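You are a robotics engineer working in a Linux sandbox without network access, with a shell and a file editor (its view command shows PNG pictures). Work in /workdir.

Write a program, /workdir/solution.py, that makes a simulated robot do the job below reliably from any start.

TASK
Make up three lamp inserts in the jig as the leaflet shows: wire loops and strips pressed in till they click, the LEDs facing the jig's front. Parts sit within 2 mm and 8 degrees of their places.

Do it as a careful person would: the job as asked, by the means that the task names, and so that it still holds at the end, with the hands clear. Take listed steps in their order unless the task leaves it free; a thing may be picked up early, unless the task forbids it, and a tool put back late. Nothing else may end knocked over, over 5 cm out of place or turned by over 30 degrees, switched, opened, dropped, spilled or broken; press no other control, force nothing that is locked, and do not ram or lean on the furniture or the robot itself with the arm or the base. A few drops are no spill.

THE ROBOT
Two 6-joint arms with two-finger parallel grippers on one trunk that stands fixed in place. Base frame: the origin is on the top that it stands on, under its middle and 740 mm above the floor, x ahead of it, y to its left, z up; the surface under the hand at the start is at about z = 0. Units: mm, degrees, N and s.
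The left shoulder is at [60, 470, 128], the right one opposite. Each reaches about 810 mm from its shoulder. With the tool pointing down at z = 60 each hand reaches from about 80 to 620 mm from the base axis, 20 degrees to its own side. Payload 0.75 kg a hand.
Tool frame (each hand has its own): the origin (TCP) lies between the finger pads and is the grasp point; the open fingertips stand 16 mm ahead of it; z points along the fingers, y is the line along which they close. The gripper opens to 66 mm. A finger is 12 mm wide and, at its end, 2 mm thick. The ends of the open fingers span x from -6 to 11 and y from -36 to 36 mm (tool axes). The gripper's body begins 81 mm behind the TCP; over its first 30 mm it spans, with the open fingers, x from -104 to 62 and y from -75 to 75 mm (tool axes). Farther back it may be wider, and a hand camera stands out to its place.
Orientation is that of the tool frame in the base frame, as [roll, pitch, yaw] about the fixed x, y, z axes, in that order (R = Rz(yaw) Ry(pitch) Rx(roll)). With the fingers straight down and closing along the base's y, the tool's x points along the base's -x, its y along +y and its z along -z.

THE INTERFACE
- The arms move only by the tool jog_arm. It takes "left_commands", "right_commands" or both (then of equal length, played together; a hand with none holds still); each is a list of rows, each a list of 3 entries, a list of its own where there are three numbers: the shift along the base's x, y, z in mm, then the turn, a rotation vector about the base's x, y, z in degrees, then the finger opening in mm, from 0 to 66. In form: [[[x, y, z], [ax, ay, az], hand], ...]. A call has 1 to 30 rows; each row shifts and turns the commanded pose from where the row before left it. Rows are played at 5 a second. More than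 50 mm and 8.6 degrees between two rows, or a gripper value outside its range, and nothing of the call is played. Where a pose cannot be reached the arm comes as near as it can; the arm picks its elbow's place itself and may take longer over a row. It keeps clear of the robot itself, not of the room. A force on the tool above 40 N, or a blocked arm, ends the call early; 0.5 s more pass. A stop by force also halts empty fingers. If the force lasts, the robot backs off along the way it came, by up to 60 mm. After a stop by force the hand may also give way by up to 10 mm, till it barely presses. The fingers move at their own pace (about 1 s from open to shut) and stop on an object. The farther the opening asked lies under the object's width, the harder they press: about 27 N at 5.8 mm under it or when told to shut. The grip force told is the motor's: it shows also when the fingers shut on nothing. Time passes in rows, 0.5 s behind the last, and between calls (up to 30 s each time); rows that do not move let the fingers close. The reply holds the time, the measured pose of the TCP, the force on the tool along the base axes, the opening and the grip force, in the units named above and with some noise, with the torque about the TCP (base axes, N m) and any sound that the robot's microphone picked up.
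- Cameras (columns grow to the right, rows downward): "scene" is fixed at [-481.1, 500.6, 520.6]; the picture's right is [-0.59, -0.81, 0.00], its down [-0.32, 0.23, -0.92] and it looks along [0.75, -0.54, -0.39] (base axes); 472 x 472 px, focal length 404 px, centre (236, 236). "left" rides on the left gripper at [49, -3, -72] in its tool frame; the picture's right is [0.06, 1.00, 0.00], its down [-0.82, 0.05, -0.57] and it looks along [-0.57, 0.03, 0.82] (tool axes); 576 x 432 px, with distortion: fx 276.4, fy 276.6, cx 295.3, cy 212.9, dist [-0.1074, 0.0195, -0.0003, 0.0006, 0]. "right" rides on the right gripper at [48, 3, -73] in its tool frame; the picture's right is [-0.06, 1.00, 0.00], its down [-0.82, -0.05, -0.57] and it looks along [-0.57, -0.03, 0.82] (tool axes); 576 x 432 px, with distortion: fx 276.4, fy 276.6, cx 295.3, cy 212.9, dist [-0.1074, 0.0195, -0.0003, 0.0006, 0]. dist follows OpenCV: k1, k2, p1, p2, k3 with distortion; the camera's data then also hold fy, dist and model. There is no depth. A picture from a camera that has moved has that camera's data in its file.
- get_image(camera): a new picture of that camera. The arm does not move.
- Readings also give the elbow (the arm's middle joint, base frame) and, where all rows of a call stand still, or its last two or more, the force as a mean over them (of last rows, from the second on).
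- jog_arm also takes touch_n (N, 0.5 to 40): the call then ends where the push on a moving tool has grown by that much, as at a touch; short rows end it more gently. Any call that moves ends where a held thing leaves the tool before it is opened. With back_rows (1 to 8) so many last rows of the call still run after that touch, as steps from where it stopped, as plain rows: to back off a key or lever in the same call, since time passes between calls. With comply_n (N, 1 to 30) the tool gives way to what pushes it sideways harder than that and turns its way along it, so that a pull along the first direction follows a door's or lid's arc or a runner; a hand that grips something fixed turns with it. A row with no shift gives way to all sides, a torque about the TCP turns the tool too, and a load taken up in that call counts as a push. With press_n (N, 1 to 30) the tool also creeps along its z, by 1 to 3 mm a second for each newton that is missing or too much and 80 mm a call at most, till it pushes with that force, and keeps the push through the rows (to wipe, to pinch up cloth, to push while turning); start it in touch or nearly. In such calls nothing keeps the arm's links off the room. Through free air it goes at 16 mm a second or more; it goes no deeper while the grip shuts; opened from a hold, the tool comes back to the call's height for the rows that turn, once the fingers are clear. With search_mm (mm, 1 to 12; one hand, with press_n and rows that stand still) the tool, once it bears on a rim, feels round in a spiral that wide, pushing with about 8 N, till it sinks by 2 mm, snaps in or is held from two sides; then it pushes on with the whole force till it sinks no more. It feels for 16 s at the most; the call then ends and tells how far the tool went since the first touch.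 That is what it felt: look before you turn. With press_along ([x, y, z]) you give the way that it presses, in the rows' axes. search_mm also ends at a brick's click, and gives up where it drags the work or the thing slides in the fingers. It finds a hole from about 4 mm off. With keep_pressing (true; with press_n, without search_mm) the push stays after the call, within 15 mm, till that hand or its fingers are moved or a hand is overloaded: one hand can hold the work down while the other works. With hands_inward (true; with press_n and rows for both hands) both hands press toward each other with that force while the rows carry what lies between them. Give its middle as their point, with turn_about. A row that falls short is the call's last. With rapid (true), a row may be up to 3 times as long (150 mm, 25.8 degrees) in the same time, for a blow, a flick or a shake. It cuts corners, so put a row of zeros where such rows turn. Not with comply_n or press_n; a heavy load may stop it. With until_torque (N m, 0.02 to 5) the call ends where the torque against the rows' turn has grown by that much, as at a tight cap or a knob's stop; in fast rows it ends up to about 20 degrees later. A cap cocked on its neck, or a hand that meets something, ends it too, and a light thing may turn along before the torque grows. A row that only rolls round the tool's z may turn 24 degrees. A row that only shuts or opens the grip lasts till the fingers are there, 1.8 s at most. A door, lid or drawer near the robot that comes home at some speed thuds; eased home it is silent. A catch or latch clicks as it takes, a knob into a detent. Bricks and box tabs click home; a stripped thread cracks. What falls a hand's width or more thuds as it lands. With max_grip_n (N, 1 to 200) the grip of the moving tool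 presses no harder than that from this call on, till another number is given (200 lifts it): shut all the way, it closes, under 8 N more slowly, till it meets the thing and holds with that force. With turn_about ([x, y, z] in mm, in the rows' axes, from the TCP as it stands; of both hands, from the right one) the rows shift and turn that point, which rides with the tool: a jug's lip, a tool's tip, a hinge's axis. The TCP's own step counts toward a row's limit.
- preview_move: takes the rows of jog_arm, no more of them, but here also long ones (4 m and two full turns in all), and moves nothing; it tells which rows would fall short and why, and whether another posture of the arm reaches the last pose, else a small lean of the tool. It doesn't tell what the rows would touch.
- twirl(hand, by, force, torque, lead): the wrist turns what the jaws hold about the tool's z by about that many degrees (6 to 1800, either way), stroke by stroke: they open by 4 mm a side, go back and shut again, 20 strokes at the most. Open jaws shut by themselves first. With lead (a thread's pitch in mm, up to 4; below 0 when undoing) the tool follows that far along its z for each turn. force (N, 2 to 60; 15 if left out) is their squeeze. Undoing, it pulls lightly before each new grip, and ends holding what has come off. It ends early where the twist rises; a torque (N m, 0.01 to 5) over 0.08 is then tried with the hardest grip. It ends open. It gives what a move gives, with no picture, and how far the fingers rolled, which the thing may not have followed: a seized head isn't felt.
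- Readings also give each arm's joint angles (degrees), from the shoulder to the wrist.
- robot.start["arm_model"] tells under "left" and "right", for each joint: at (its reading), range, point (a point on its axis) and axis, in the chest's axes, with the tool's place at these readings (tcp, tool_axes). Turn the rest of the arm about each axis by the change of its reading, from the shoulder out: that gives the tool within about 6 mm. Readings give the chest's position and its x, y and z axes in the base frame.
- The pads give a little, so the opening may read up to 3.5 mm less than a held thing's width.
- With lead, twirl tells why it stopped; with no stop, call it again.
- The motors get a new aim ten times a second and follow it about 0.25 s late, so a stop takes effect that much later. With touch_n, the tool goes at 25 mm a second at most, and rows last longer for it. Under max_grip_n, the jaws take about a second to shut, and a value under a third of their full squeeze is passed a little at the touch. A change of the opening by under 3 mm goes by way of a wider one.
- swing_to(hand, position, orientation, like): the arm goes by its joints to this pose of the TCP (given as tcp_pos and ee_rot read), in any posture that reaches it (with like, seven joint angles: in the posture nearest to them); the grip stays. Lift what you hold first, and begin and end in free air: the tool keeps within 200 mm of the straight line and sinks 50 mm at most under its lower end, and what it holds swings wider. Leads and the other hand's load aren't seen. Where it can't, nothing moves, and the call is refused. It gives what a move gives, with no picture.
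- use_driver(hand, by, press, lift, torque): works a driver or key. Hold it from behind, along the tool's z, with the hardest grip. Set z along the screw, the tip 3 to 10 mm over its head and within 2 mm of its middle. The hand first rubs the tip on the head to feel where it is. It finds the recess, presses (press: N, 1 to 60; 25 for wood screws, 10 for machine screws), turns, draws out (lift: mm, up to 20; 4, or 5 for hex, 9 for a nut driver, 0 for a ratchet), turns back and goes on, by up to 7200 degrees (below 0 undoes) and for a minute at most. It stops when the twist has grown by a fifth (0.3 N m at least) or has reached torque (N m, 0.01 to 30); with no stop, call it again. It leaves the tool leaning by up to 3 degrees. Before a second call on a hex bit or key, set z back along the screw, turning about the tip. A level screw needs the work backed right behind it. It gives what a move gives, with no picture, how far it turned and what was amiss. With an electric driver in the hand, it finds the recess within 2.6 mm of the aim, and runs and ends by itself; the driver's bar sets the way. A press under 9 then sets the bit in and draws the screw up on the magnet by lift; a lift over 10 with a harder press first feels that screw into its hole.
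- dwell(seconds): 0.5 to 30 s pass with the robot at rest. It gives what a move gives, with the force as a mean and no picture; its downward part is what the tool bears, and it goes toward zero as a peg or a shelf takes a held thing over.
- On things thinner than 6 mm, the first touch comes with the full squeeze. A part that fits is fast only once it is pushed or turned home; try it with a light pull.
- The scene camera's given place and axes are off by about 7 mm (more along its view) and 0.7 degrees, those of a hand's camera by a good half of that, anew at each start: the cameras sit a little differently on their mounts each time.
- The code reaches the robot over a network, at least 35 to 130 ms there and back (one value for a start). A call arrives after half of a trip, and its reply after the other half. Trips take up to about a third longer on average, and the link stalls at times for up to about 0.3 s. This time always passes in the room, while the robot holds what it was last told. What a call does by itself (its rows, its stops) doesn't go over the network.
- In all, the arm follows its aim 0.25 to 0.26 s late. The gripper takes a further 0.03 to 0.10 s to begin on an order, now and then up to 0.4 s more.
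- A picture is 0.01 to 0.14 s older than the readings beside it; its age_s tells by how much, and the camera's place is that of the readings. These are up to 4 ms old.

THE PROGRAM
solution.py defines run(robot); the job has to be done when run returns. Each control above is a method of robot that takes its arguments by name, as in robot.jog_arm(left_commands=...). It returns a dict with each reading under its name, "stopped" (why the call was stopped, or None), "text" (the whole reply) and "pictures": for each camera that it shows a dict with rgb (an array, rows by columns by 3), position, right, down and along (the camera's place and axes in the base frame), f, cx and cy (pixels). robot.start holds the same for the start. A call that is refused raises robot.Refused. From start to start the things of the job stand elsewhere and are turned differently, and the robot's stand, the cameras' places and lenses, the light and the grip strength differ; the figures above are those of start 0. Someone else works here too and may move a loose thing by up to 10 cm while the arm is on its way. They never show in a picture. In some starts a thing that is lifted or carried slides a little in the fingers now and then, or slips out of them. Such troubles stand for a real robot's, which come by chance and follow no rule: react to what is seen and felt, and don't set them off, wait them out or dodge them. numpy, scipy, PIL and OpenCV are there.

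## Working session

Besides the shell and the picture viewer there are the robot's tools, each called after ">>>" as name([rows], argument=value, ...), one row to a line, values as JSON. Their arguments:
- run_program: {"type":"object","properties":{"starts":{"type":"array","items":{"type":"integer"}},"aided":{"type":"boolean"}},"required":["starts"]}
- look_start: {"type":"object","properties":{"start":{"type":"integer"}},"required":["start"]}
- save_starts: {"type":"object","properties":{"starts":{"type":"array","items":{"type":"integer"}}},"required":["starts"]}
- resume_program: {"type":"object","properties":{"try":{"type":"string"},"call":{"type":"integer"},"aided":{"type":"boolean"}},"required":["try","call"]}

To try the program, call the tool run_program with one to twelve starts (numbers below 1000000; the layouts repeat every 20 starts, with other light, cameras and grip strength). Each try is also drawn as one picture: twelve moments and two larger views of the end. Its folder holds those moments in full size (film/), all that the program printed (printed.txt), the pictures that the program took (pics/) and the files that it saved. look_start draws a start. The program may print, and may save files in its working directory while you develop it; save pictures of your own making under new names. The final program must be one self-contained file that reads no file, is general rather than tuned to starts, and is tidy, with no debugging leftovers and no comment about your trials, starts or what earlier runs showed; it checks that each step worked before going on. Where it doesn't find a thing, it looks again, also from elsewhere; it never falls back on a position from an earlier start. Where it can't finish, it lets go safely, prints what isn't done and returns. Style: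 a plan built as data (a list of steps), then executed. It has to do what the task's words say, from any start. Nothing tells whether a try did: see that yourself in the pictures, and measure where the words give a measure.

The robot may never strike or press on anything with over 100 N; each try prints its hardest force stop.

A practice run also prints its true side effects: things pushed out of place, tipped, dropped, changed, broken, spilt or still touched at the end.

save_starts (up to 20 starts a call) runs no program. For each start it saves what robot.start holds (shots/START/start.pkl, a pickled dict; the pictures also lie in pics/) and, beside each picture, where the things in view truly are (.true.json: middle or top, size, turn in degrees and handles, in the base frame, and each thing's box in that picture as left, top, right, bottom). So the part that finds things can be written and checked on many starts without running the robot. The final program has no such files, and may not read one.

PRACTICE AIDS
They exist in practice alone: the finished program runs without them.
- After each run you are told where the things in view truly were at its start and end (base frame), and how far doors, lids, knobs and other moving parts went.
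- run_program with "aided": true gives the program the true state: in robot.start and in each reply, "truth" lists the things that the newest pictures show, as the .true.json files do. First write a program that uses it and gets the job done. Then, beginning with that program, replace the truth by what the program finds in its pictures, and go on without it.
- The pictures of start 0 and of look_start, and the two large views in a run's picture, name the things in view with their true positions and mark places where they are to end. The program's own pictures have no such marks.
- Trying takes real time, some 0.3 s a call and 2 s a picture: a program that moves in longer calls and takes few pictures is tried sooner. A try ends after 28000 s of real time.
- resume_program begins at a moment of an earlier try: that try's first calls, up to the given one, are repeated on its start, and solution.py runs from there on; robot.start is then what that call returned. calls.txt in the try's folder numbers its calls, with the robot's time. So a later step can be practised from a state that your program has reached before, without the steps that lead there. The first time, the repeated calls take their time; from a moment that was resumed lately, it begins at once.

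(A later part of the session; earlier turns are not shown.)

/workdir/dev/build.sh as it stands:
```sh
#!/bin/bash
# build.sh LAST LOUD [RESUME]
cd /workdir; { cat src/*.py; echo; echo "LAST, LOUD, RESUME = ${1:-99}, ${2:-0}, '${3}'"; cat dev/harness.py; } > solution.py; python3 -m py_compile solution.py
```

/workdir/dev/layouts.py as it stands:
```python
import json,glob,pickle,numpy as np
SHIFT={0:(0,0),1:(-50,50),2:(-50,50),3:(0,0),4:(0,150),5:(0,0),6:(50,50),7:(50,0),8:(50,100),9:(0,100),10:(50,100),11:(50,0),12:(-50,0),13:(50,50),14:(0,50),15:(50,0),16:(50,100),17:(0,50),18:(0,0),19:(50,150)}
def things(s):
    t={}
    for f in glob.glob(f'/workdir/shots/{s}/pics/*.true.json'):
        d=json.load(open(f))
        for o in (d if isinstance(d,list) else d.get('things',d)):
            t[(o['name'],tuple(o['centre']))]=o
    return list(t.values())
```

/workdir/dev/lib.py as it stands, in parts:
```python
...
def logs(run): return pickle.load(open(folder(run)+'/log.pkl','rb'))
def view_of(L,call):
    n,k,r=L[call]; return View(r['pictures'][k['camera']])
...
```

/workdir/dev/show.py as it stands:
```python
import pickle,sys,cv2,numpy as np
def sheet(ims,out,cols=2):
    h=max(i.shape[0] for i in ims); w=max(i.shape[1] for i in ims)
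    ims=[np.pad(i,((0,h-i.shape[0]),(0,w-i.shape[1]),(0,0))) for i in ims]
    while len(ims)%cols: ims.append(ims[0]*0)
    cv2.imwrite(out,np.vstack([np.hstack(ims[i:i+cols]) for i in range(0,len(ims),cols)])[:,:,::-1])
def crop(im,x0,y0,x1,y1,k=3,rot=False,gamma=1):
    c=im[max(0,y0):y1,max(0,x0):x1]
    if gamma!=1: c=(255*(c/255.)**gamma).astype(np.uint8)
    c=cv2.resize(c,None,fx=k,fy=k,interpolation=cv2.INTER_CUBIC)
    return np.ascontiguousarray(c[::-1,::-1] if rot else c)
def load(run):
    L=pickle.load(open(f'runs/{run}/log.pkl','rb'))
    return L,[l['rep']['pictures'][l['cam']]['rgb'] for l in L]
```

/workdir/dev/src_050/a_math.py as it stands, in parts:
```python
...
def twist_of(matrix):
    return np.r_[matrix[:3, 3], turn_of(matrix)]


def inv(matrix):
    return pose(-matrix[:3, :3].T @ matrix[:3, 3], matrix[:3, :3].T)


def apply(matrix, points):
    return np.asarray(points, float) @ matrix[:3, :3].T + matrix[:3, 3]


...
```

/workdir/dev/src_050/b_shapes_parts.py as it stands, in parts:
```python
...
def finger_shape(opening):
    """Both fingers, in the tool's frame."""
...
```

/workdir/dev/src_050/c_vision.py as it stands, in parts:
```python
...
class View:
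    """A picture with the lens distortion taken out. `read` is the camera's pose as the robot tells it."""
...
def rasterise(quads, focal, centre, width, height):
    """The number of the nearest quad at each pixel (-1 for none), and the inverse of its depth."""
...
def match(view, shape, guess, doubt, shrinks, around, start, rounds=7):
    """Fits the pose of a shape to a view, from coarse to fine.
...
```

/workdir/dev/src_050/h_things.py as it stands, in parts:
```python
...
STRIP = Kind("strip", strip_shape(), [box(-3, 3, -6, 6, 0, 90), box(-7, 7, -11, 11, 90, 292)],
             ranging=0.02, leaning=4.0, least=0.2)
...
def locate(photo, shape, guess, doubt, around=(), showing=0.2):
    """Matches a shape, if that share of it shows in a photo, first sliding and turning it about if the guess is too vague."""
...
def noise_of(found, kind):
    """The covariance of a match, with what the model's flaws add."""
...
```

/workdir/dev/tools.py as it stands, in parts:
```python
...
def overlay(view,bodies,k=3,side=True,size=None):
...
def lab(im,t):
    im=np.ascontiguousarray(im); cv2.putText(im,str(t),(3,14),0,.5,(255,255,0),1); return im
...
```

```bash
cd /workdir; cat src/b_shapes_core.py; sed -n '/^def loop_shape/,$p' src/b_shapes_parts.py; cat src/c_vision.py
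```

```text
# ---------------------------------------------------------------- shapes of the parts and fixtures

WOOD, WHITE, SHADE, GREY = (165, 130, 82), (190, 190, 182), (135, 128, 122), (118, 126, 124)
DARK, BLACK, COPPER = (62, 64, 60), (24, 22, 22), (120, 76, 45)
BLUE, NAVY, PLATE, BOARD = (55, 80, 125), (26, 42, 72), (78, 58, 54), (100, 75, 46)
STEEL, RUST = (135, 140, 160), (105, 48, 28)

BOARD_TOP, POST_X, POST_TOP, TOWER_TOP, STRIP_LENGTH = 12.0, 11.92, 9.74, 21.2, 288.0
RINGS = [flat(0, y, 0, 180) for y in (-90, 0, 90)]
LOOP_HOLDERS = [flat(x, y, 0, 90) for x in (-26, 26) for y in (-45, 0, 45)]
STRIP_HOLDERS = [flat(0, y, 0, 180) for y in (58, 0, -58)]


def oblong(x0, x1, y0, y1, z):
    return np.array([[x0, y0, z], [x1, y0, z], [x1, y1, z], [x0, y1, z]], float)


def centred(x, y, half_x, half_y, z):
    return oblong(x - half_x, x + half_x, y - half_y, y + half_y, z)


def circle(radius, z, sides=32, start=0.0, end=360.0):
    angles = np.radians(np.linspace(start, end, sides + 1))
    return np.stack([radius * np.cos(angles), radius * np.sin(angles), np.full(sides + 1, float(z))], 1)


class Shape:
    """Quads, anticlockwise from outside, in patches of one colour each. What lies over `height` isn't matched."""

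    def __init__(self, height=np.inf):
        self.height = height
        self.quads, self.patch, self.colours = np.zeros((0, 4, 3)), np.zeros(0, int), np.zeros((0, 3))

    @property
    def corners(self):
        return self.quads[self.quads[..., 2] <= self.height]

    def add(self, quads, colour):
        quads = np.reshape(quads, (-1, 4, 3))
        self.patch = np.r_[self.patch, np.full(len(quads), len(self.colours))]
        self.quads, self.colours = np.concatenate([self.quads, quads]), np.vstack([self.colours, colour])
        return self

    def strip(self, first, second, colour, patches=1):
        """The surface between two lines."""
        for quads in np.array_split(np.stack([first[:-1], first[1:], second[1:], second[:-1]], 1), patches):
            self.add(quads, colour)
        return self

    def sleeve(self, first, second, colour, patches=4):
        """The surface between two closed outlines."""
        return self.strip(np.vstack([first, first[:1]]), np.vstack([second, second[:1]]), colour, patches)

    def block(self, top, foot, colour, side):
        return self.add(top, colour).sleeve(top * [1, 1, 0] + Z * foot, top, side)

    def socket(self, outlines, foot, colour, side, funnel):
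        """A post with a funnelled hole, from the outlines of its top, its mouth and its throat."""
        top, mouth, throat = outlines
        self.sleeve(top * [1, 1, 0] + Z * foot, top, side).sleeve(top, mouth, colour, 1)
        return self.sleeve(mouth, throat, funnel).add(throat, DARK)

    def join(self, other, at):
        self.patch = np.r_[self.patch, other.patch + len(self.colours)]
        self.quads = np.concatenate([self.quads, apply(at, other.quads)])
        self.colours = np.vstack([self.colours, other.colours])
        return self
def loop_shape():
    """Origin between the tips of the pins, z up, y from leg to leg."""
    def wire(path, radius):
        along = np.gradient(path, axis=0)
        across = np.cross(along / np.linalg.norm(along, axis=1, keepdims=True), X)
        section = circle(radius, 0, 8)[None]
        rings = path[:, None] + section[..., :1] * X + section[..., 1:2] * across[:, None]
        return np.stack([rings[:-1, :-1], rings[:-1, 1:], rings[1:, 1:], rings[1:, :-1]], 2)

    arch = [(0, 7.05 * x, 17.36 + 6.68 * y) for x, y, _ in circle(1, 0, 10, 0, 180)]
    body = wire(np.array([(0, 7.05, 5), (0, 7.05, 16.4), *arch, (0, -7.05, 16.4), (0, -7.05, 5)]), 0.95)
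    shape = Shape()
    for part in np.split(body, (2, 5, 9, 12)):
        shape.add(part, (185, 183, 180))
    for y in (7.05, -7.05):
        shape.add(wire(np.array([(0, y, 0), (0, y, 5.0)]), 0.5), (110, 105, 100))
    return shape


def strip_shape():
    """Origin in the middle of the lower end, z up, the LEDs toward x."""
    shape, heights = Shape(100), np.linspace(0, STRIP_LENGTH, 25)[:, None] * Z
    edges = [corner + heights for corner in centred(0, 0, 0.5, 5, 0)]
    for first, second, colour in zip(edges, np.roll(edges, -1, 0), (RUST, STEEL, RUST, RUST)):
        shape.strip(second, first, colour, 8)
    face = pose(X * 0.7, turn(Y * 90))
    shape.add(apply(face, [centred(-15.3, y, 1.0, 1.0, 0) for y in (2.5, -2.5)]), (150, 125, 110))
    shape.add(apply(face, [centred(-25.8, -0.8, 2.2, 0.9, 0), centred(-25.8, 2.8, 2.2, 0.6, 0)]), (70, 70, 80))
    return shape.add(apply(face, [centred(-z, 0, 1.7, 1.6, 0) for z in np.arange(50, 280, 28.0)]), (175, 170, 120))


def ring_shape():
    """Origin in the middle, on the plate; the gap is toward x."""
    def outline(radius, z):
        line = circle(radius, z, 17, 10, 350)
        line[[0, -1], 1] = 3.84, -3.84
        return line

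    lines = [outline(*corner) for corner in ((27.2, 0), (27.2, 6.48), (23.53, 6.48), (21.59, 4.04), (21.59, 0))]
    ring = Shape()
    for outer, inner, colour, patches in zip(lines, lines[1:], (NAVY, BLUE, BLUE, NAVY), (4, 2, 6, 4)):
        ring.strip(outer, inner, colour, patches)
    return ring.add([lines[n][0] for n in (0, 1, 2, 4)], NAVY).add([lines[n][-1] for n in (4, 2, 1, 0)], NAVY)


def plate_shape():
    """The jig without its rings. Origin in the middle one, on the plate; the front is toward -x."""
    front, back = (np.linspace((x, -139.8, 0), (x, 139.8, 0), 15) for x in (-52, 43.7))
    rim = np.vstack([back, front[::-1]])
    shape = Shape().strip(back, front, PLATE, 3).sleeve(rim - Z * BOARD_TOP, rim, (40, 25, 20), 6)
    return shape.add(oblong(-48.6, -37.4, -48.2, 48.2, 0.2), (170, 168, 160))


def rack_shape(board, holder, slot, height, seats):
    """Origin in the middle of the board's top."""
    shape = Shape().block(centred(0, 0, *board, 0), -BOARD_TOP, BOARD, (60, 42, 22))
    top, mouth = centred(0, 0, *holder, height), centred(0, 0, *slot, height)
    for seat in seats:
        shape.join(Shape().sleeve(top * [1, 1, 0], top, (36, 54, 90)).sleeve(top, mouth, BLUE, 1).add(mouth, NAVY), seat)
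    return shape


def finger_shape(opening):
    """Both fingers, in the tool's frame."""
    tip, middle = oblong(-1.3, 8.6, 0, 2, 16), oblong(-16.2, 16.7, 4.1, 20, -25)
    root, carriage = oblong(-27, 25, 7, 25, -55), oblong(-27, 25, 7, 25, -75)
    finger = Shape().add(tip, BLACK).sleeve(middle, tip, BLACK).sleeve(root, middle, BLACK).sleeve(carriage, root, BLACK)
    shape = Shape().join(finger, pose(Y * opening / 2))
    finger.quads = (finger.quads * [1, -1, 1])[:, ::-1]
    return shape.join(finger, pose(-Y * opening / 2))


def finger_edges(opening):
    """Points on the edges that a hand's camera sees as the outline of its fingers, and those edges' directions."""
    edges = (((16.74, 20.05, -25), (8.57, 2.05, 16), 24), ((7.7, 0, 16), (-0.4, 0, 16), 5),
             ((-1.28, -0.09, 16), (-21.65, 5.61, -40), 24))
    points, directions = [], []
    for sign, (first, last, count) in itertools.product((1, -1), edges):
        line = (np.linspace(first, last, count + 2)[1:-1] + Y * opening / 2) * [1, sign, 1]
        points.append(line)
        directions.append(np.gradient(line, axis=0) * sign)
    return np.concatenate(points), np.concatenate(directions)


def leaflet_shape():
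    """Origin in the middle of the face's lower edge; it faces -x and leans back."""
    return Shape().join(Shape().add(oblong(0, 297, -210, 210, 0), WHITE), pose(rotation=turn(Y * -63)))


# ---------------------------------------------------------------- vision: draw a model, match it to a picture

class View:
    """A picture with the lens distortion taken out. `read` is the camera's pose as the robot tells it."""

    def __init__(self, shot):
        rgb = np.sqrt(np.asarray(shot["rgb"], np.float32) / 255)
        margin = 40 if "dist" in shot else 0
        self.f, self.centre = float(shot["f"]), np.array([shot["cx"], shot["cy"]], float) + margin
        lens = np.array([[self.f, 0, shot["cx"]], [0, shot.get("fy", self.f), shot["cy"]], [0, 0, 1]])
        ideal = np.array([[self.f, 0, self.centre[0]], [0, self.f, self.centre[1]], [0, 0, 1]])
        height, width = rgb.shape[:2]
        self.size = np.array([width, height]) + 2 * margin
        u, v = cv2.initUndistortRectifyMap(lens, np.array(shot.get("dist", np.zeros(5)), float), None, ideal,
                                           tuple(int(n) for n in self.size), cv2.CV_32FC1)
        self.image = cv2.remap(rgb, u, v, cv2.INTER_CUBIC, borderMode=cv2.BORDER_REPLICATE)
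        self.usable = (u > 1) & (v > 1) & (u < width - 2) & (v < height - 2)
        axes = np.array([shot["right"], shot["down"], shot["along"]], float).T
        self.read = pose(shot["position"], Rotation.from_matrix(axes).as_matrix())

    def pixels(self, points):
        """Where points given in the camera's frame show."""
        points = np.asarray(points, float)
        return points[..., :2] / np.maximum(points[..., 2:], 1.0) * self.f + self.centre

    def rays(self, pixels):
        plane = (np.asarray(pixels, float) - self.centre) / self.f
        return np.concatenate([plane, np.ones_like(plane[..., :1])], -1)


def rasterise(quads, focal, centre, width, height):
    """The number of the nearest quad at each pixel (-1 for none), and the inverse of its depth."""
    normals = np.cross(quads[:, 2] - quads[:, 0], quads[:, 3] - quads[:, 1])
    offsets = np.einsum("ij,ij->i", normals, quads[:, 0])
    shown = np.flatnonzero((offsets < -1e-6) & (quads[..., 2].min(1) > 5))
    corners = quads[shown, :, :2] / quads[shown, :, 2:] * focal + centre
    planes = normals[shown] / offsets[shown, None]

    def runs(first, last):
        counts = np.maximum(last - first, 0)
        owner = np.repeat(np.arange(len(counts)), counts)
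        return owner, np.arange(counts.sum()) + np.repeat(first - np.cumsum(counts) + counts, counts)

    def whole(values, limit):
        return np.clip(np.ceil(values), 0, limit).astype(int)

    face, row = runs(whole(corners[..., 1].min(1), height), whole(corners[..., 1].max(1), height))
    start, end = corners[face], np.roll(corners, -1, 1)[face]
    above, below = start[..., 1] - row[:, None], end[..., 1] - row[:, None]
    crosses = (above <= 0) != (below <= 0)
    column = start[..., 0] + (end[..., 0] - start[..., 0]) * above / np.where(crosses, above - below, 1)
    span, column = runs(whole(np.where(crosses, column, 1e6).min(1), width),
                        whole(np.where(crosses, column, -1e6).max(1), width))
    slope = planes[face, 0] / focal
    base = planes[face, 1] * (row - centre[1]) / focal + planes[face, 2] - slope * centre[0]
    keys = ((slope[span] * column + base[span]) * 1e9).astype(np.int64) * 4096 + (shown[face] + 1)[span]
    buffer = np.zeros(width * height, np.int64)
    np.maximum.at(buffer, (row * width)[span] + column, keys)
    buffer = buffer.reshape(height, width)
    return (buffer & 4095) - 1, (buffer >> 12) * 1e-9


def band_pass(stack, blur):
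    """Keeps the edges of a stack of pictures, and drops their grain and their smooth shading."""
    fine = cv2.GaussianBlur(stack, (0, 0), blur)
    return (fine - cv2.GaussianBlur(fine, (0, 0), 2.2)).reshape(stack.shape)


class Window:
    """A part of a view, scaled down by `shrink`, in which models are drawn and compared with the picture."""
    FINE = 3

    def __init__(self, view, points, shrink=1.0, margin=9):
        pixels = view.pixels(points)
        low = np.clip(np.floor(pixels.min(0) - margin * shrink), 0, view.size).astype(int)
        high = np.clip(np.ceil(pixels.max(0) + margin * shrink), 0, view.size).astype(int)
        self.width, self.height = (int(n) for n in (high - low) // shrink)
        self.empty = min(self.width, self.height) < 12
        if self.empty:
            return
        self.f, self.centre = view.f / shrink, (view.centre - low) / shrink
        part = np.s_[low[1]:high[1], low[0]:high[0]]
        image, usable = view.image[part], view.usable[part].astype(np.float32)
        if shrink > 1:
            scale, size = np.eye(2, 3) / shrink, (self.width, self.height)
            image = cv2.warpAffine(cv2.GaussianBlur(image, (0, 0), 0.4 * shrink), scale, size)
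            usable = cv2.warpAffine(usable, scale, size)
        self.image = np.ascontiguousarray(image)
        self.edges = band_pass(self.image, 0.6)
        self.usable = cv2.erode(usable, np.ones((5, 5), np.uint8)) > 0.99
        self.blur = float(np.hypot(0.7, 0.9 / shrink))

    def draw(self, bodies):
        """Draws (shape, pose in the camera's frame) pairs: each patch's share of each pixel, and what is in front."""
        quads = np.concatenate([apply(at, shape.quads) for shape, at in bodies])
        firsts = np.cumsum([1] + [len(shape.colours) for shape, _ in bodies])
        patch = np.concatenate([[0]] + [shape.patch + first for (shape, _), first in zip(bodies, firsts)])
        owner = np.concatenate([[-1]] + [np.full(len(shape.patch), n) for n, (shape, _) in enumerate(bodies)])
        colours = np.concatenate([[WOOD]] + [shape.colours for shape, _ in bodies])
        fine, width, height = self.FINE, self.width, self.height
        quad, nearness = rasterise(quads, self.f * fine, self.centre * fine + (fine - 1) / 2, width * fine, height * fine)
        drawn = patch[quad + 1]
        seen = np.bincount(drawn.ravel(), minlength=len(colours)) > 0
        index = (np.cumsum(seen) - 1)[drawn]
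        cell = (np.arange(height * fine) // fine * width)[:, None] + np.arange(width * fine) // fine
        count = int(seen.sum())
        shares = np.bincount((cell * count + index).ravel(), minlength=height * width * count)
        shares = shares.reshape(height, width, count).astype(np.float32) / fine ** 2
        front = cv2.dilate(np.floor(nearness * 1e6) * 64 + owner[quad + 1] + 1, np.ones((2 * fine + 1,) * 2, np.uint8))
        front = front[fine // 2::fine, fine // 2::fine].astype(np.int64)
        return shares, np.sqrt(colours[seen] / 255.0), (front & 63) - 1, (front >> 6) * 1e-6

    def explain(self, shares, colours, weights):
        """Finds the colour of each patch, near its nominal one, that explains the picture's edges best."""
        used = weights > 0
        root = np.sqrt(weights[used])[:, None]
        basis = band_pass(shares, self.blur)[used]
        weighted, target = basis * root, self.edges[used] * root
        nominal = (shares[used] @ colours).mean(0)
        colours = colours * self.image[used].mean(0) / nominal
        normal = (weighted.T @ weighted).astype(float)
        stiff = np.diag(0.03 * np.diag(normal) + 0.05)
        colours = np.linalg.solve(normal + stiff, weighted.T @ target + stiff @ colours).astype(np.float32)
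        return colours, self.edges[used] - basis @ colours

    def motion(self, picture, nearness, mine, at):
        """How the drawn picture's edges change with the six parts of a twist of the body at that pose."""
        row, column = np.nonzero(mine)
        rays = np.stack([(column - self.centre[0]) / self.f, (row - self.centre[1]) / self.f, np.ones(len(row))], 1)
        near = np.maximum(nearness[mine], 1e-4)[:, None]
        lever = rays / near - at[:3, 3]
        moves = np.concatenate([np.broadcast_to(at[:3, :3].T, (len(row), 3, 3)),
                                np.cross(at[:3, :3].T, lever[:, None]) * np.radians(1)], 1)
        flow = (moves[..., :2] - rays[:, None, :2] * moves[..., 2:]) * (near * self.f)[:, None]
        down, right = np.gradient(picture, axis=(0, 1))
        change = np.zeros((self.height, self.width, 3, 6), np.float32)
        change[mine] = -(right[mine][..., None] * flow[:, None, :, 0] + down[mine][..., None] * flow[:, None, :, 1])
        return band_pass(change.reshape(self.height, self.width, 18), self.blur).reshape(change.shape)


class Match:
    """A body's pose in the camera's frame, its information matrix, and the share of the edges that it explains.

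    `gain` is that share among the edges which the things around it don't explain on their own.
    """

    def __init__(self, at, information=None, score=0.0, gain=0.0, area=0.0):
        self.at, self.score, self.gain, self.area = at, score, gain, area
        self.information = np.zeros((6, 6)) if information is None else information


def match(view, shape, guess, doubt, shrinks, around, start, rounds=7):
    """Fits the pose of a shape to a view, from coarse to fine.

    `doubt` is the covariance of the guess, as a twist in the shape's frame. `around` lists other
    (shape, pose) pairs, which are drawn where they are.
    """
    at, prior = start, np.linalg.inv(doubt)
    for shrink in shrinks:
        window = Window(view, apply(at, shape.corners), shrink)
        if window.empty:
            return Match(guess)
        for _ in range(rounds):
            shares, colours, owner, nearness = window.draw([(shape, at), *around])
            mine = owner == 0
            used = (cv2.dilate(mine.astype(np.uint8), np.ones((5, 5), np.uint8)) > 0) & window.usable
            if used.sum() < 30:
                return Match(guess)
            weights = used.astype(np.float32)
            _, misfit = window.explain(shares, colours, weights)
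            misfit = np.square(misfit).sum(1)
            scale = 2.0 * np.mean(misfit) + 1e-6
            weights[used] = 1 / (1 + misfit / scale)
            colours, misfit = window.explain(shares, colours, weights)
            jacobian = window.motion(shares @ colours, nearness, mine, at)[used].reshape(-1, 6).astype(float)
            weighted = jacobian * np.repeat(weights[used], 3)[:, None] / (scale * 12)
            information = weighted.T @ jacobian
            step = np.linalg.solve(information + prior, weighted.T @ misfit.ravel() - prior @ twist_of(inv(guess) @ at))
            at = at @ nudge(step * 1.25)
            if step @ (information + prior) @ step < 0.3:
                break
    without = window.explain(*window.draw(around)[:2], weights)[1] if around else window.edges[used]
    score, gain = (float(1 - np.square(misfit).sum() / np.square(edges).sum()) for edges in (window.edges[used], without))
    return Match(at, information, score, gain, float(used.sum() * shrink ** 2))


def slide(view, shape, guess, reach, shrink=2.0, around=()):
    """Slides the drawn shape over the picture by up to `reach` pixels. Gives the best pose and its correlation."""
    window = Window(view, apply(guess, shape.corners), shrink, 6 + reach / shrink)
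    if window.empty:
        return guess, -1.0
    shares, colours, owner, _ = window.draw([(shape, guess), *around])
    mine = cv2.dilate((owner == 0).astype(np.uint8), np.ones((3, 3), np.uint8))
    if mine.sum() < 20:
        return guess, -1.0
    left, top, width, height = cv2.boundingRect(mine)
    part = np.s_[top:top + height, left:left + width]
    mask = np.repeat(mine[part][..., None], 3, 2).astype(np.float32)
    pattern = band_pass((shares @ colours).astype(np.float32), 1.0)[part] * mask
    steps = int(reach / shrink)

    def correlate(values, weights):
        values = np.pad(values * window.usable[..., None], ((steps, steps), (steps, steps), (0, 0)))
        return cv2.matchTemplate(values[top:top + height + 2 * steps, left:left + width + 2 * steps], weights, cv2.TM_CCORR)

    picture, power = band_pass(window.image, 0.9), np.square(pattern)
    energy = np.maximum(correlate(picture * picture, mask), 0) + 0.03 * power.sum()
    shown = 0.9 * correlate(np.ones_like(picture), power) + 0.1 * power.sum()
    agreement = correlate(picture, pattern) / np.sqrt(energy * shown + 1e-9)
    _, best, _, where = cv2.minMaxLoc(agreement)
    middle = apply(guess, shape.corners.mean(0))
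    moved = view.rays(view.pixels(middle) + (np.array(where) - steps) * shrink) * middle[2]
    return pose(moved - middle) @ guess, best


def fit_fingers(views, opening, guess):
    """The tool's pose in the camera's frame, from the outline of the dark fingers against changing backgrounds."""
    view, (points, directions) = views[0], finger_edges(opening)
    light = np.max([np.square(each.image.mean(2)) for each in views], 0)
    along = view.pixels(apply(guess, points + 0.1 * directions)) - view.pixels(apply(guess, points))
    outward = along[:, ::-1] * [-1, 1] / np.linalg.norm(along, axis=1, keepdims=True)

    def sample(pixels):
        return cv2.remap(light, pixels.astype(np.float32), None, cv2.INTER_LINEAR, borderMode=cv2.BORDER_REPLICATE)

    shifts = np.array(list(itertools.product(np.linspace(-24, 24, 31), repeat=3)))
    pixels = view.pixels(apply(guess, points + shifts[:, None]))
    contrast = np.minimum(sample(pixels + 5 * outward) - sample(pixels - 5 * outward), 0.15)
    twist = np.r_[shifts[contrast.sum(1).argmax()], 0, 0, 0]
    for reach in (10, 6, 3):
        steps = np.arange(-reach, reach + 0.1, 0.25)
        lines = view.pixels(apply(guess @ nudge(twist), points))[:, None] + outward[:, None] * steps[:, None]
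        rise = cv2.GaussianBlur(np.gradient(sample(lines), axis=1), (0, 0), 4, sigmaY=0.01)
        edge, weights = lines[np.arange(len(lines)), rise.argmax(1)], np.clip(rise.max(1) / 0.005, 0, 1)

        def off(trial):
            return ((view.pixels(apply(guess @ nudge(trial), points)) - edge) * outward).sum(1)

        twist = least_squares(lambda trial: np.r_[off(trial) * weights * 6 / reach, trial / (6, 6, 6, 0.6, 0.6, 0.6)],
                              twist, loss="cauchy").x
    return guess @ nudge(twist) if np.mean((np.abs(off(twist)) < 1) & (weights > 0.5)) > 0.7 else None
```

```bash
cd /workdir; cat dev/seen.py dev/t_trace.py dev/stripstat.py; cat dev/n.sh dev/o.sh; head -20 src/b_shapes_parts.py
```

```text
# seen.py RUN FIRST LAST [kind] : overlays of the measurements between two calls
exec(open('/workdir/dev/lib.py').read())
L,M=logs(sys.argv[1]); ims=[]
for m in M:
    if int(sys.argv[2])<=m[0]<=int(sys.argv[3]) and (len(sys.argv)<5 or m[1] in sys.argv[4].split(',')):
        ims.append(lab(overlay(view_of(L,m[0]),[(KINDS[m[1]].shape,m[3])],size=230),f'{m[0]} {m[1]} {m[4]:.2f} {m[5]}'))
sheet(ims,'/workdir/view/a.png',3)
exec(open('/workdir/dev/lib.py').read())
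import re
ims=[]
for run in sys.argv[1].split(','):
  L,M=logs(run)
  calls=[int(c) for c in re.findall(r'\[(\d+)\] regain',open(folder(run)+'/notes.txt').read())]
  for c in calls:
    if len(sys.argv)>2 and str(c) not in sys.argv[2].split(','): continue
    m=next(m for m in M if m[0]==c and m[1]=='jig')
    v,_=remake(L,m); v.at=np.eye(4)
    n=max(i for i in L if i<c and L[i][0]=='jog_arm'); r=L[n][2]
    side=min(SHOULDER,key=lambda s:r[s+'_gripper_width'])
    cam=View(L[c][2]['pictures'][L[c][1]['camera']]).read
    tip=inv(cam)@tool_in(r,side)@pose(TIP)
    sat=min((at for k,at in m[9] if k=='strip'),key=lambda at:norm((inv(at)@tip)[:2,3]))
    pinched=pose(Z*(inv(sat)@tip)[2,3])
    F=trace(v,sat@pinched@about(0,np.arange(-70,70,0.8)),24,300)
    other=next(f for f in F if abs(twist_of(inv(F[0][1])@f[1])[3])>8)
    print(run,c,round(F[0][0],2),twist_of(inv(sat)@F[0][1])[1:4],'next',round(other[0],2))
    im=(np.square(v.image).clip(0,1)*255).astype(np.uint8).copy()
    p=v.pixels(apply(F[0][1],[(0,-8,0),(0,8,0),(0,8,288),(0,-8,288)])).astype(np.int32)
    cv2.polylines(im,[p],True,(0,255,0),1); cv2.putText(im,f'{c} {F[0][0]:.2f}',(10,30),0,1,(255,255,0),2)
    ims.append(cv2.resize(im,None,fx=.6,fy=.6,interpolation=cv2.INTER_AREA))
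from PIL import Image
h,w=ims[0].shape[:2]; W=Image.new('RGB',(w*3,h*((len(ims)+2)//3)))
for j,im in enumerate(ims): W.paste(Image.fromarray(im),(j%3*w,j//3*h))
W.save('/workdir/view/a.png')
import pickle,glob,sys,re,numpy as np
exec(open('/workdir/src/a_math.py').read())
np.set_printoptions(precision=2,suppress=True,linewidth=200)
rows=[]
for f in sorted(glob.glob('/workdir/runs/03[267]_*/notes.txt')):
    held=False
    for l in open(f):
        if '] shut' in l: held=True
        if '] == ' in l: held=False
        m=re.match(r'\[(\d+)\]\s+see strip (True|False) (\S+) inn \[(.*?)\] prior \[(.*?)\] noise \[(.*?)\]',l)
        if m: rows.append((f.split('/')[-2],int(m[1]),held,m[2]=='True',float(m[3]),*(np.array(m[k].split(),float) for k in (4,5,6))))
H=[r for r in rows if r[2]]
edge=[r for r in H if r[7][1]>2*r[7][0]]; face=[r for r in H if not r[7][1]>2*r[7][0]]
for name,S in (('edge',edge),('face',face)):
    G=[r for r in S if r[3]]
    print(name,len(S),'failed',len(S)-len(G),'score pct',np.percentile([r[4] for r in S],[2,5,25,50,75]))
    print('  mean inn',np.mean([r[5] for r in G],0),'\n  sd',np.std([r[5] for r in G],0),'\n  prior',np.median([r[6] for r in G],0),'\n  noise',np.median([r[7] for r in G],0))
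print([(r[0][4:],r[1],r[4]) for r in H if not r[3]])
#!/bin/bash
# n.sh RUN FIRST LAST [grep -v pattern]
awk -v a=$2 -v b=$3 '{c=substr($1,2)+0; if (c>=a && c<=b) print}' /workdir/runs/$1/notes.txt | grep -vE "heard None None|\] None$|${4:-dq \[}" | sed 's/  */ /g; s/\[ /[/g; s/ noise .*//' | cut -c1-${5:-170}
#!/bin/bash
grep -E "TROUBLE|==|chosen|stopover|heard \[|heard [a-z]" /workdir/runs/$1/notes.txt | grep -v "heard None None" | cut -c1-${2:-120} | sed 's/ wall.*//'


def cap_shape():
    """Origin under the middle of the disc, x toward the tab."""
    shape = Shape()
    profile = ((21, 0), (21, 1.86), (19.75, 1.86), (19.75, 3.76), (18.41, 3.76), (18.41, 1.36), (0, 1.36))
    for outer, inner, colour in zip(profile, profile[1:], (SHADE, WHITE, SHADE, WHITE, GREY, GREY)):
        shape.strip(circle(*outer), circle(*inner), colour, 4 if inner[0] else 1)
    shape.block(centred(0, 0, 6.48, 12.76, 12.54), 1.36, WHITE, SHADE)
    tower = [centred(0, 0, 3.18, 7.59, TOWER_TOP), centred(0, 0, 2.4, 6.81, TOWER_TOP), centred(0, 0, 1, 5.35, 19.24)]
    shape.socket(tower, 12.54, WHITE, SHADE, SHADE)
    for x, y in itertools.product((POST_X, -POST_X), (6.95, -6.95)):
        post = [centred(x, y, half, half, z) for half, z in ((2.85, POST_TOP), (2.23, POST_TOP), (0.72, 7.92))]
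        shape.socket(post, 1.36, GREY, DARK, (85, 90, 88))
    shape.block(oblong(19.8, 25.31, -2.46, 2.46, 3.8), 0, WHITE, SHADE)
    shape.block(oblong(9.1, 14.3, -3.97, 3.97, 4.93), 1.36, COPPER, DARK)
    shape.add([centred(3.5, 10.89, 1.5, 0.3, 12.6), centred(3.5, 10.89, 0.3, 1.5, 12.6)], DARK)
    shape.add([centred(0, y, 2.4, 0.3, 12.6) for y in (7.81, -7.81)], DARK)
    shape.strip(circle(0, 0), circle(21, 0), WHITE).add(oblong(20.8, 25.31, -2.46, 2.46, 0)[::-1], WHITE)
    shape.add(centred(12.35, 0, 2.05, 3.0, -0.1)[::-1], (92, 70, 47))
```

```bash
cd /workdir; cat > dev/stripz.py <<'E'
import pickle,glob,sys,re,numpy as np
np.set_printoptions(precision=1,suppress=True,linewidth=200)
rows=[]
for f in sorted(glob.glob('/workdir/runs/0*_*/notes.txt')):
    if f.split('/')[-2][:3] not in sys.argv[1].split(','): continue
    held=False
    for l in open(f):
        if '] shut' in l: held=True; k=0
        if '] == ' in l: held=False
        m=re.match(r'\[(\d+)\]\s+see strip (True|False) (\S+) inn \[(.*?)\] prior \[(.*?)\] noise \[(.*?)\]',l)
        if m and held:
            k+=1
            rows.append((f.split('/')[-2],int(m[1]),k,m[2]=='True',float(m[3]),*(np.array(m[k].split(),float) for k in (4,5,6))))
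print(len(rows),'failed',sum(not r[3] for r in rows))
for r in rows:
    if abs(r[5][2])>4.5 or not r[3]: print(*r[:5],'inn',r[5],'prior',r[6],'noise',r[7])
E
python3 dev/stripz.py 036,037,038,048 | cut -c1-200; cat dev/lib.py
```

```text
516 failed 7
037_start117 295 2 False 0.18 inn [-0.  -0.4 -0.1 -2.2 -0.2  0.1] prior [0.6 1.7 0.9 1.7 0.5 0.7] noise [ 9.1  5.7  2.5 10.3 16.2 16.7]
037_start117 297 4 False 0.18 inn [-0.1  0.6  0.  -1.7 -0.1  0.1] prior [0.7 2.5 1.1 2.2 0.5 0.8] noise [ 8.5  5.3  2.3  9.1 14.6 15.5]
037_start117 301 6 False 0.09 inn [-0.1  1.4  0.8  0.3 -0.1  0. ] prior [0.5 2.  0.9 1.8 0.5 0.7] noise [ 5.6  1.4  3.1  1.9  7.6 19.4]
037_start117 307 8 False 0.15 inn [-0.1 -1.3  1.7 -1.7 -0.3  0.1] prior [0.5 1.5 0.9 1.2 0.4 0.7] noise [ 4.5  1.2  2.1  1.8  6.3 16.2]
037_start117 317 10 False 0.19 inn [-0.2 -0.9  2.1  0.3 -0.2  0.2] prior [0.5 1.4 0.9 1.1 0.4 0.7] noise [ 4.8  1.5  2.5  1.8  5.6 16.8]
037_start117 329 12 False 0.06 inn [-0.  -1.3  1.4  0.6 -0.1  0.1] prior [0.5 1.3 0.8 1.  0.4 0.6] noise [ 6.1  1.8  2.6  2.8 11.  22.2]
037_start117 339 14 False 0.1 inn [-0.  -2.   2.3  0.5 -0.1  0.1] prior [0.5 1.3 0.8 1.  0.3 0.6] noise [ 6.   1.6  2.6  2.2  8.8 20.1]
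037_start122 317 2 True 0.67 inn [ 0.3  2.7  5.1  2.6 -0.4  1.9] prior [0.7 2.2 1.1 1.8 0.7 0.8] noise [4.4 4.2 1.4 3.  3.3 2.8]
038_start141 394 1 True 0.77 inn [ 0.2 -0.2  6.5 -2.3 -0.6 -0.1] prior [0.6 2.4 1.2 2.5 0.6 0.6] noise [ 5.3  3.3  1.2  4.5  0.7 60.9]
038_start148 307 1 True 0.75 inn [ 0.2  1.4  5.9  0.4 -0.6 -0.1] prior [0.6 2.4 1.2 2.5 0.6 0.6] noise [ 1.   3.4  1.2  4.4  0.7 11.1]
038_start150 358 1 True 0.84 inn [ 0.5  1.1  5.3 -1.1 -0.8  0.1] prior [0.7 2.8 1.2 2.5 0.6 0.6] noise [0.3 2.8 1.6 3.8 0.7 3.5]
import pickle,time,sys,os,json,glob
for f in sorted(glob.glob('/workdir/src/*.py')): exec(compile(open(f).read(),f,'exec'))
LAST,LOUD,RESUME=99,1,''
for f in ('dev/show.py','dev/layouts.py','dev/harness.py'): exec(open('/workdir/'+f).read())
t=open('/workdir/dev/tools.py').read()
exec(t[t.index('def overlay'):t.index('def light_blob')]); exec(t[t.index('def calibrate'):t.index('def crude_mask')]); exec(t[t.index('def tcp_of'):])
KINDS={v.name:v for v in list(globals().values()) if isinstance(v,Kind)}
def folder(run): return glob.glob(f'/workdir/runs/{run}*')[0]
def logs(run): return pickle.load(open(folder(run)+'/log.pkl','rb'))
def view_of(L,call):
    n,k,r=L[call]; return View(r['pictures'][k['camera']])
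def remake(L,m):
    """view with the fingers masked, and the scenery, for a logged measurement"""
    v=view_of(L,m[0]); hidden=rasterise(apply(inv(m[7]),finger_shape(m[8]).quads),v.f,v.centre,*v.size)[0]>=0
    v.usable=v.usable&(cv2.dilate(hidden.astype(np.uint8),np.ones((3,3),np.uint8))==0)
    def bounds(p): q=v.pixels(p); return q.min(0),q.max(0)
    lo,hi=bounds(apply(m[2],KINDS[m[1]].shape.corners)); around=[]
    for name,at in m[9]:
        p=apply(at,KINDS[name].shape.corners); a,b=bounds(p)
        if p[:,2].max()>20 and (a<hi+8).all() and (b>lo-8).all(): around.append((KINDS[name].shape,at))
    return v,around
```

```bash
cd /workdir; python3 - <<'E'
import cv2,numpy as np
ims=[]
for n,(x0,y0) in (('466_right',(280,60)),('469_right',(280,60)),('477_right',(210,60)),('479_right',(210,60)),('481_right',(200,20)),('486_right',(280,20))):
    im=cv2.imread(f'runs/050_start200/pics/{n}.png')[y0:y0+160,x0:x0+160]
    im=cv2.resize(im,None,fx=2.6,fy=2.6,interpolation=cv2.INTER_CUBIC); cv2.putText(im,f'{n} {x0},{y0}',(4,16),0,0.55,(0,255,255),1); ims.append(im)
cv2.imwrite('view/a.png',np.vstack([np.hstack(ims[:3]),np.hstack(ims[3:])]))
E
```

```text
(no output)
```

View /workdir/view/a.png

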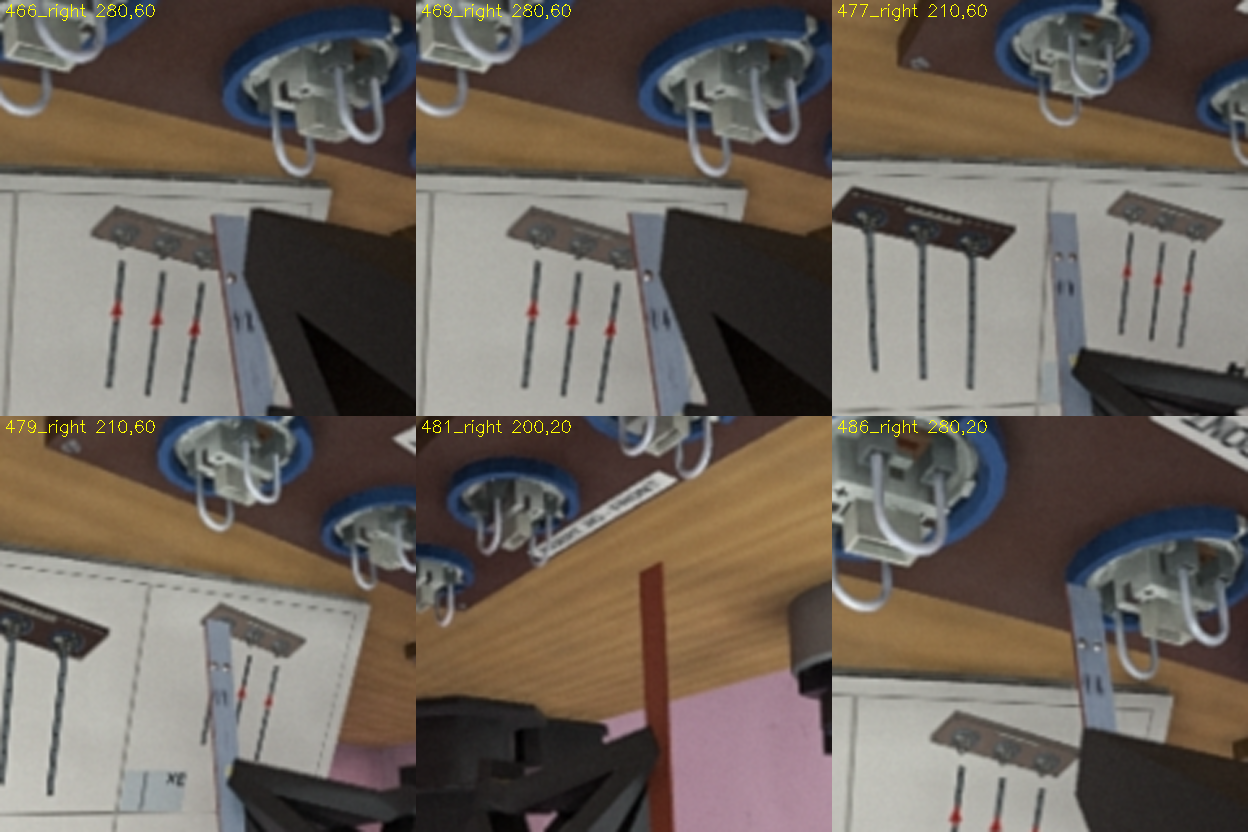

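```bash
cd /workdir; dev/build.sh 99 0
```

```text
(no output)
```

>>> run_program(starts=[200])

```text
start 200: the program ran to its end; ended at 519 s after 361 calls; force stops 0; side effects: none; picture: runs/051_start200/film.png
truly, at the start (base frame, mm): switch cap middle [193.0, 202.0, 11.0], turned -19.0 degrees; switch cap middle [97.0, 8.0, 11.0], turned 22.0 degrees; switch cap middle [232.0, 391.0, 11.0], turned -173.0 degrees; wire loop middle [239.0, -229.0, 24.0], turned -90.0 degrees; wire loop middle [239.0, -274.0, 24.0], turned -90.0 degrees; light strip middle [367.0, 348.0, 156.0], turned 180.0 degrees; wire loop middle [239.0, -319.0, 24.0], turned -90.0 degrees; wire loop middle [291.0, -229.0, 24.0], turned -90.0 degrees; light strip middle [367.0, 290.0, 156.0], turned -180.0 degrees; wire loop middle [291.0, -274.0, 24.0], turned -90.0 degrees; wire loop middle [291.0, -321.0, 24.0], turned -90.0 degrees; led stick middle [357.0, -532.0, 44.0], turned -90.0 degrees; battery middle [313.0, -532.0, 35.0], turned -90.0 degrees; insert leaflet middle [498.0, -73.0, 133.0], turned -74.0 degrees; white knob middle [220.0, -510.0, 8.0], turned -90.0 degrees; led stick middle [357.0, -580.0, 44.0], turned -90.0 degrees
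truly, at the end (base frame, mm): switch cap middle [266.0, -90.0, 23.0], turned 179.0 degrees; switch cap middle [267.0, 0.0, 23.0], turned 178.0 degrees; switch cap middle [266.0, 90.0, 23.0], turned 178.0 degrees; wire loop middle [281.0, -1.0, 28.0], turned 0.0 degrees; wire loop middle [257.0, 90.0, 28.0], turned -2.0 degrees; light strip middle [269.0, -90.0, 169.0], turned 179.0 degrees; wire loop middle [281.0, 90.0, 28.0], turned 0.0 degrees; wire loop middle [257.0, -89.0, 28.0], turned 0.0 degrees; light strip middle [269.0, 0.0, 169.0], turned 178.0 degrees; wire loop middle [281.0, -90.0, 28.0], turned 0.0 degrees; wire loop middle [257.0, 0.0, 28.0], turned -2.0 degrees; light strip middle [269.0, 90.0, 169.0], turned 179.0 degrees; led stick middle [357.0, -532.0, 44.0], turned -90.0 degrees; battery middle [313.0, -532.0, 35.0], turned -90.0 degrees; led stick middle [357.0, -580.0, 44.0], turned -90.0 degrees; battery middle [313.0, -580.0, 35.0], turned -90.0 degrees
All three inserts are made up.
calls 361 pics 97 wall 746 cpu 76
```

```bash
cd /workdir; dev/o.sh 051_start200 | tail -12; grep -n "== 10" runs/051_start200/notes.txt; awk '/== 10 /,/== 11 /' runs/051_start200/notes.txt | grep -E "see|doubt|vantage|shut" | sed 's/  */ /g; s/\[ /[/g' | cut -c1-220
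```

```text
[238] == 9 front loop in the right ring
[238] chosen loop 0.00 right [ 281.79 -233.29   12.09] 1.90 0.00
[257] heard snap None
[263] == 10 strip in the right ring
[263] chosen strip 0.03 left [363.61 343.7   12.01] 1.80 0.01
[290] heard snap None
[296] == 11 strip in the middle ring
[296] chosen strip 0.01 left [362.41 285.84  12.  ] 1.80 0.01
[320] heard snap None
[326] == 12 strip in the left ring
[326] chosen strip 1.69 left [361.68 228.08  11.98] 1.80 0.16
[353] heard snap None
788:[263] == 10 strip in the right ring wall 531
[266] see strip rack True 0.64 inn [4.65 -0.97 2.51 -0.48 -1.71 -0.32] prior [8.14 6.14 7.1 1.46 1.36 1.63] noise [2.65 5.01 2.63 0.38 0.56 0.37]
[266] see strip True 0.80 inn [0.2 0.11 -0.1 0.67 -0.85 -4.3 ] prior [1.07 1.42 0.79 1.63 1.07 2.02] noise [3.11 3.05 1.95 3.41 3.48 1.48]
[268] see strip rack True 0.71 inn [1. 8.36 -1.26 1.71 0.19 0.34] prior [2.88 3.12 2.36 0.7 0.66 0.46] noise [0.37 5.63 2.28 0.43 0.54 0.4 ]
[268] see strip True 0.78 inn [0.35 0.36 0.14 -1.3 -1.08 0.03] prior [0.63 1.99 0.96 1.04 0.9 1.19] noise [7.76 10.06 1.96 9.63 0.79 87.99]
[270] see strip rack True 0.79 inn [0.07 3.92 1.22 0.42 -0.13 -0.11] prior [0.56 1.75 0.84 0.31 0.35 0.28] noise [0.35 5.04 2.05 0.4 0.49 0.38]
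[270] see strip True 0.83 inn [0.04 0.37 0.1 -0.94 -0.38 0.18] prior [0.35 1.51 0.74 0.87 0.59 1.16] noise [0.48 7.4 1.71 6.85 0.73 4.99]
[272] shut 0.50 33.70 [-0.69 -0.1 0.31 -0.07 -0.1 0.37]
[273] vantage 160.00 27.95 30.82 50.00 0.00 12.00 [30.] [84.42 -2.48 134.61 -74.08 40.38 111.4 ]
[277] see strip True 0.88 inn [-0.28 1.1 -3.22 0.14 -0.04 -0.06] prior [0.56 2.4 1.2 2.5 0.64 0.64] noise [2.08 2.78 1.6 3.87 0.66 23.63]
[277] see jig False 0.00 inn [0. 0. 0. 0. 0. 0.] prior [3.99 3.01 3.38 0.51 0.68 0.71] noise [100. 100.95 103.22 103.11 103.11 103.11]
[277] see jig False 0.00 inn [0. 0. 0. 0. 0. 0.] prior [4.69 3.54 4.2 0.64 0.84 0.85] noise [100. 100.95 103.22 103.11 103.11 103.11]
[277] see cap True 0.82 inn [2.62 -0.18 0.47 -0.04 -0.27 -0.41] prior [4.57 3.04 4.08 0.88 0.98 1.34] noise [0.28 1.56 1.03 0.93 0.93 1.03]
[278] see jig True 0.74 inn [1.37 1.99 0.86 0.02 0.15 -0.38] prior [5.2 4.97 5.22 0.91 0.9 1.09] noise [0.52 0.64 0.48 0.31 0.39 0.31]
[278] see cap True 0.74 inn [1.05 0.73 1.33 0.08 0.18 -0.25] prior [0.68 0.66 0.69 0.61 0.64 0.84] noise [0.78 0.5 0.66 0.62 0.6 0.62]
[278] see strip True 0.52 inn [-0.34 2.29 2.64 0.91 -0.09 0.32] prior [0.67 1.91 1.2 1.82 0.61 0.81] noise [4.97 4.95 1.68 6.67 6.81 6.44]
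[278] doubt True True [0.69 0.72 0.7 1.04 0.63 0.88] pinch [0.87 0.06 0.53 -0.18 -0.45 0.23]
[282] see strip True 0.90 inn [0.16 3.33 -3.29 0.65 -0.38 -0.38] prior [0.18 1.17 0.75 1.24 0.27 0.63] noise [0.47 2.54 1.65 3.63 0.66 5.07]
[282] see cap False 0.00 inn [0. 0. 0. 0. 0. 0.] prior [1.29 1.22 1.67 0.46 0.63 0.65] noise [100. 102.39 102.28 103.11 103.11 103.11]
[282] see cap False 0.00 inn [0. 0. 0. 0. 0. 0.] prior [3.25 2.43 3.58 3.06 3.11 6.05] noise [100. 102.39 102.28 103.11 103.11 103.11]
[283] see cap True 0.72 inn [0.38 0.16 0.57 -0.03 0.24 -0.11] prior [0.52 0.43 0.49 0.43 0.43 0.49] noise [0.8 0.51 0.69 0.64 0.62 0.65]
[283] see strip True 0.49 inn [0.38 1.7 2.26 0.06 0.08 1.13] prior [1.33 1.29 1.67 1.14 0.62 0.82] noise [3.22 1.84 2.04 2.1 3.68 3.62]
[283] doubt True True [1.04 0.67 0.74 0.73 0.63 0.85] pinch [1.39 0.07 1.17 -0.16 -0.4 0.15]
[295] see ring False 0.30 inn [-0.23 2.07 1.82 0.21 0.52 -0.18] prior [1.26 1.17 1.27 0.24 0.55 0.57] noise [0.4 2.19 1.32 2. 1.71 2.78]
[295] see ring False 0.30 inn [-0.23 2.3 1.71 0.2 0.53 -0.34] prior [3.15 2.1 3.12 0.42 0.75 0.75] noise [0.4 2.2 1.33 2. 1.7 2.79]
[295] see cap True 0.82 inn [0.21 0.42 2.19 0.16 0.12 -0.45] prior [1.29 1.22 1.33 1.08 1.16 2.09] noise [0.19 0.79 0.59 0.6 0.54 0.59]
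[296] see ring True 0.73 inn [-1.39 -0.63 -0.9 0.19 0.18 0.65] prior [0.49 0.46 0.51 0.21 0.25 0.31] noise [1.04 0.63 0.85 0.7 0.75 0.91]
[296] see cap True 0.73 inn [0.79 -0.08 -0.17 0.05 0.14 -0.18] prior [0.56 0.49 0.6 0.56 0.64 0.74] noise [0.79 0.52 0.69 0.64 0.61 0.63]
```

```bash
cd /workdir; cat > dev/t200.py <<'E'
exec(open('/workdir/dev/lib.py').read())
L,M=logs('051_start200')
m=next(m for m in M if m[0]==277 and m[1]=='strip'); m2=next(m for m in M if m[0]==278 and m[1]=='strip')
def load(n):
    j=json.load(open(f'/workdir/runs/050_start200/pics/{n}.json')); j['rgb']=cv2.imread(f'/workdir/runs/050_start200/pics/{n}.png')[...,::-1]; return View(j)
def mask(v,m):
    hidden=rasterise(apply(inv(m[7]),finger_shape(m[8]).quads),v.f,v.centre,*v.size)[0]>=0
    v.usable=v.usable&(cv2.dilate(hidden.astype(np.uint8),np.ones((3,3),np.uint8))==0); return v
A,B=view_of(L,277),view_of(L,278)
corr=inv(inv(B.read)@A.read@m[3])@m2[3]
ims=[]
for a,b in (('465_left','466_right'),('467_left','469_right'),('485_left','486_right'),('489_left','490_right')):
    va,vb=mask(load(a),m),mask(load(b),m2)
    for s in (1,2,4):
        f=locate(va,STRIP.shape,m[3],m[6]*s*s,[],0.08); print(a,s,round(f.score,2),twist_of(inv(m[3])@f.at),np.sqrt(np.diag(noise_of(f,STRIP))))
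    ims.append(lab(overlay(va,[(STRIP.shape,f.at)],size=300),a))
    g=inv(vb.read)@va.read@m[3]@corr
    for s in (1,2,4):
        f=locate(vb,STRIP.shape,g,m2[6]*s*s,[],0.08); print(b,s,round(f.score,2),twist_of(inv(g)@f.at),np.sqrt(np.diag(noise_of(f,STRIP))))
    ims.append(lab(overlay(vb,[(STRIP.shape,f.at)],size=300),b))
sheet(ims,'/workdir/view/a.png',4)
E
python3 dev/t200.py
```

```text
465_left 1 0.74 [ 0.09  0.79 -0.11  0.3  -0.09 -0.01] [0.76 3.7  1.67 4.81 0.66 8.54]
465_left 2 0.75 [ 0.07  1.56 -1.39  0.75 -0.08  0.07] [ 1.27  3.56  1.72  4.72  0.67 14.43]
465_left 4 0.81 [ 0.05 -1.33 18.12  0.86 -0.09 -0.43] [0.48 2.44 1.18 3.92 0.64 5.2 ]
466_right 1 0.27 [ 0.6  -4.17  1.48 -3.77  0.05  0.63] [7.95 7.17 1.51 8.29 9.15 5.42]
466_right 2 0.34 [ 2.96 -2.54 -3.5  -4.64  0.66  1.53] [6.15 5.34 1.52 6.33 7.27 5.39]
466_right 4 0.35 [ 4.19 -1.47 -3.57 -4.54  0.55  2.12] [5.17 4.44 1.49 5.39 6.29 5.11]
467_left 1 0.74 [ 0.08  0.73 -0.27  0.34 -0.1   0.01] [ 0.95  3.69  1.68  4.8   0.66 10.73]
467_left 2 0.74 [ 0.07  1.07 -1.01  0.66 -0.1   0.07] [ 1.18  3.58  1.71  4.73  0.67 13.41]
467_left 4 0.81 [ 0.1  -1.2  18.49  1.04 -0.09 -1.  ] [ 0.94  2.47  1.19  3.9   0.64 10.67]
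469_right 1 0.25 [ 0.64 -4.07  1.29 -3.76  0.03  0.63] [8.23 7.47 1.54 8.65 9.5  5.48]
469_right 2 0.31 [ 2.2  -3.15 -3.34 -4.63  0.62  1.52] [7.02 6.08 1.56 7.04 8.09 5.68]
469_right 4 0.33 [ 4.56 -1.06 -3.78 -4.35  0.29  2.09] [5.56 4.76 1.49 5.64 6.59 5.36]
485_left 1 0.67 [ 0.17  5.72  3.56  4.41 -0.16 -0.1 ] [0.75 2.68 1.71 3.93 0.66 8.42]
485_left 2 0.71 [ 0.16  6.15  9.35  3.36 -0.13 -0.11] [0.8  2.63 1.51 4.04 0.66 8.87]
485_left 4 0.74 [ 0.12  0.06 18.97  2.08 -0.15 -0.65] [0.57 2.63 1.24 4.05 0.64 6.24]
486_right 1 0.37 [ 0.97 -6.65  2.19 -4.11  0.15  0.34] [ 6.79  6.74  3.99 15.26 16.   15.42]
486_right 2 0.47 [ 3.75 -4.87 -3.67 -3.99 -0.03  3.15] [6.27 5.74 4.09 5.55 6.44 5.45]
486_right 4 0.47 [ 6.21 -2.38 -2.94 -3.23 -0.76  3.65] [7.28 6.29 4.47 5.59 7.   5.82]
489_left 1 0.85 [ 0.08  0.19 -1.11 -0.74 -0.06 -0.15] [0.57 3.04 1.59 4.   0.67 6.35]
489_left 2 0.85 [ 0.12  0.62 -1.38 -0.9  -0.06 -0.55] [0.67 3.14 1.6  4.11 0.67 7.52]
489_left 4 0.87 [ 0.08  2.71 19.43  2.89 -0.14 -0.09] [0.43 2.43 1.22 3.93 0.64 4.68]
490_right 1 0.25 [ 0.58 -5.33  0.02 -4.17  0.19  0.72] [3.67 1.91 1.95 2.3  4.48 4.86]
490_right 2 0.42 [ 3.26 -4.51 -6.09 -4.18  0.1   1.91] [3.23 1.59 2.01 1.94 3.94 3.57]
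490_right 4 0.42 [ 3.65 -4.36 -6.24 -3.85 -0.59  2.87] [3.27 1.55 1.96 1.89 3.96 3.62]
```

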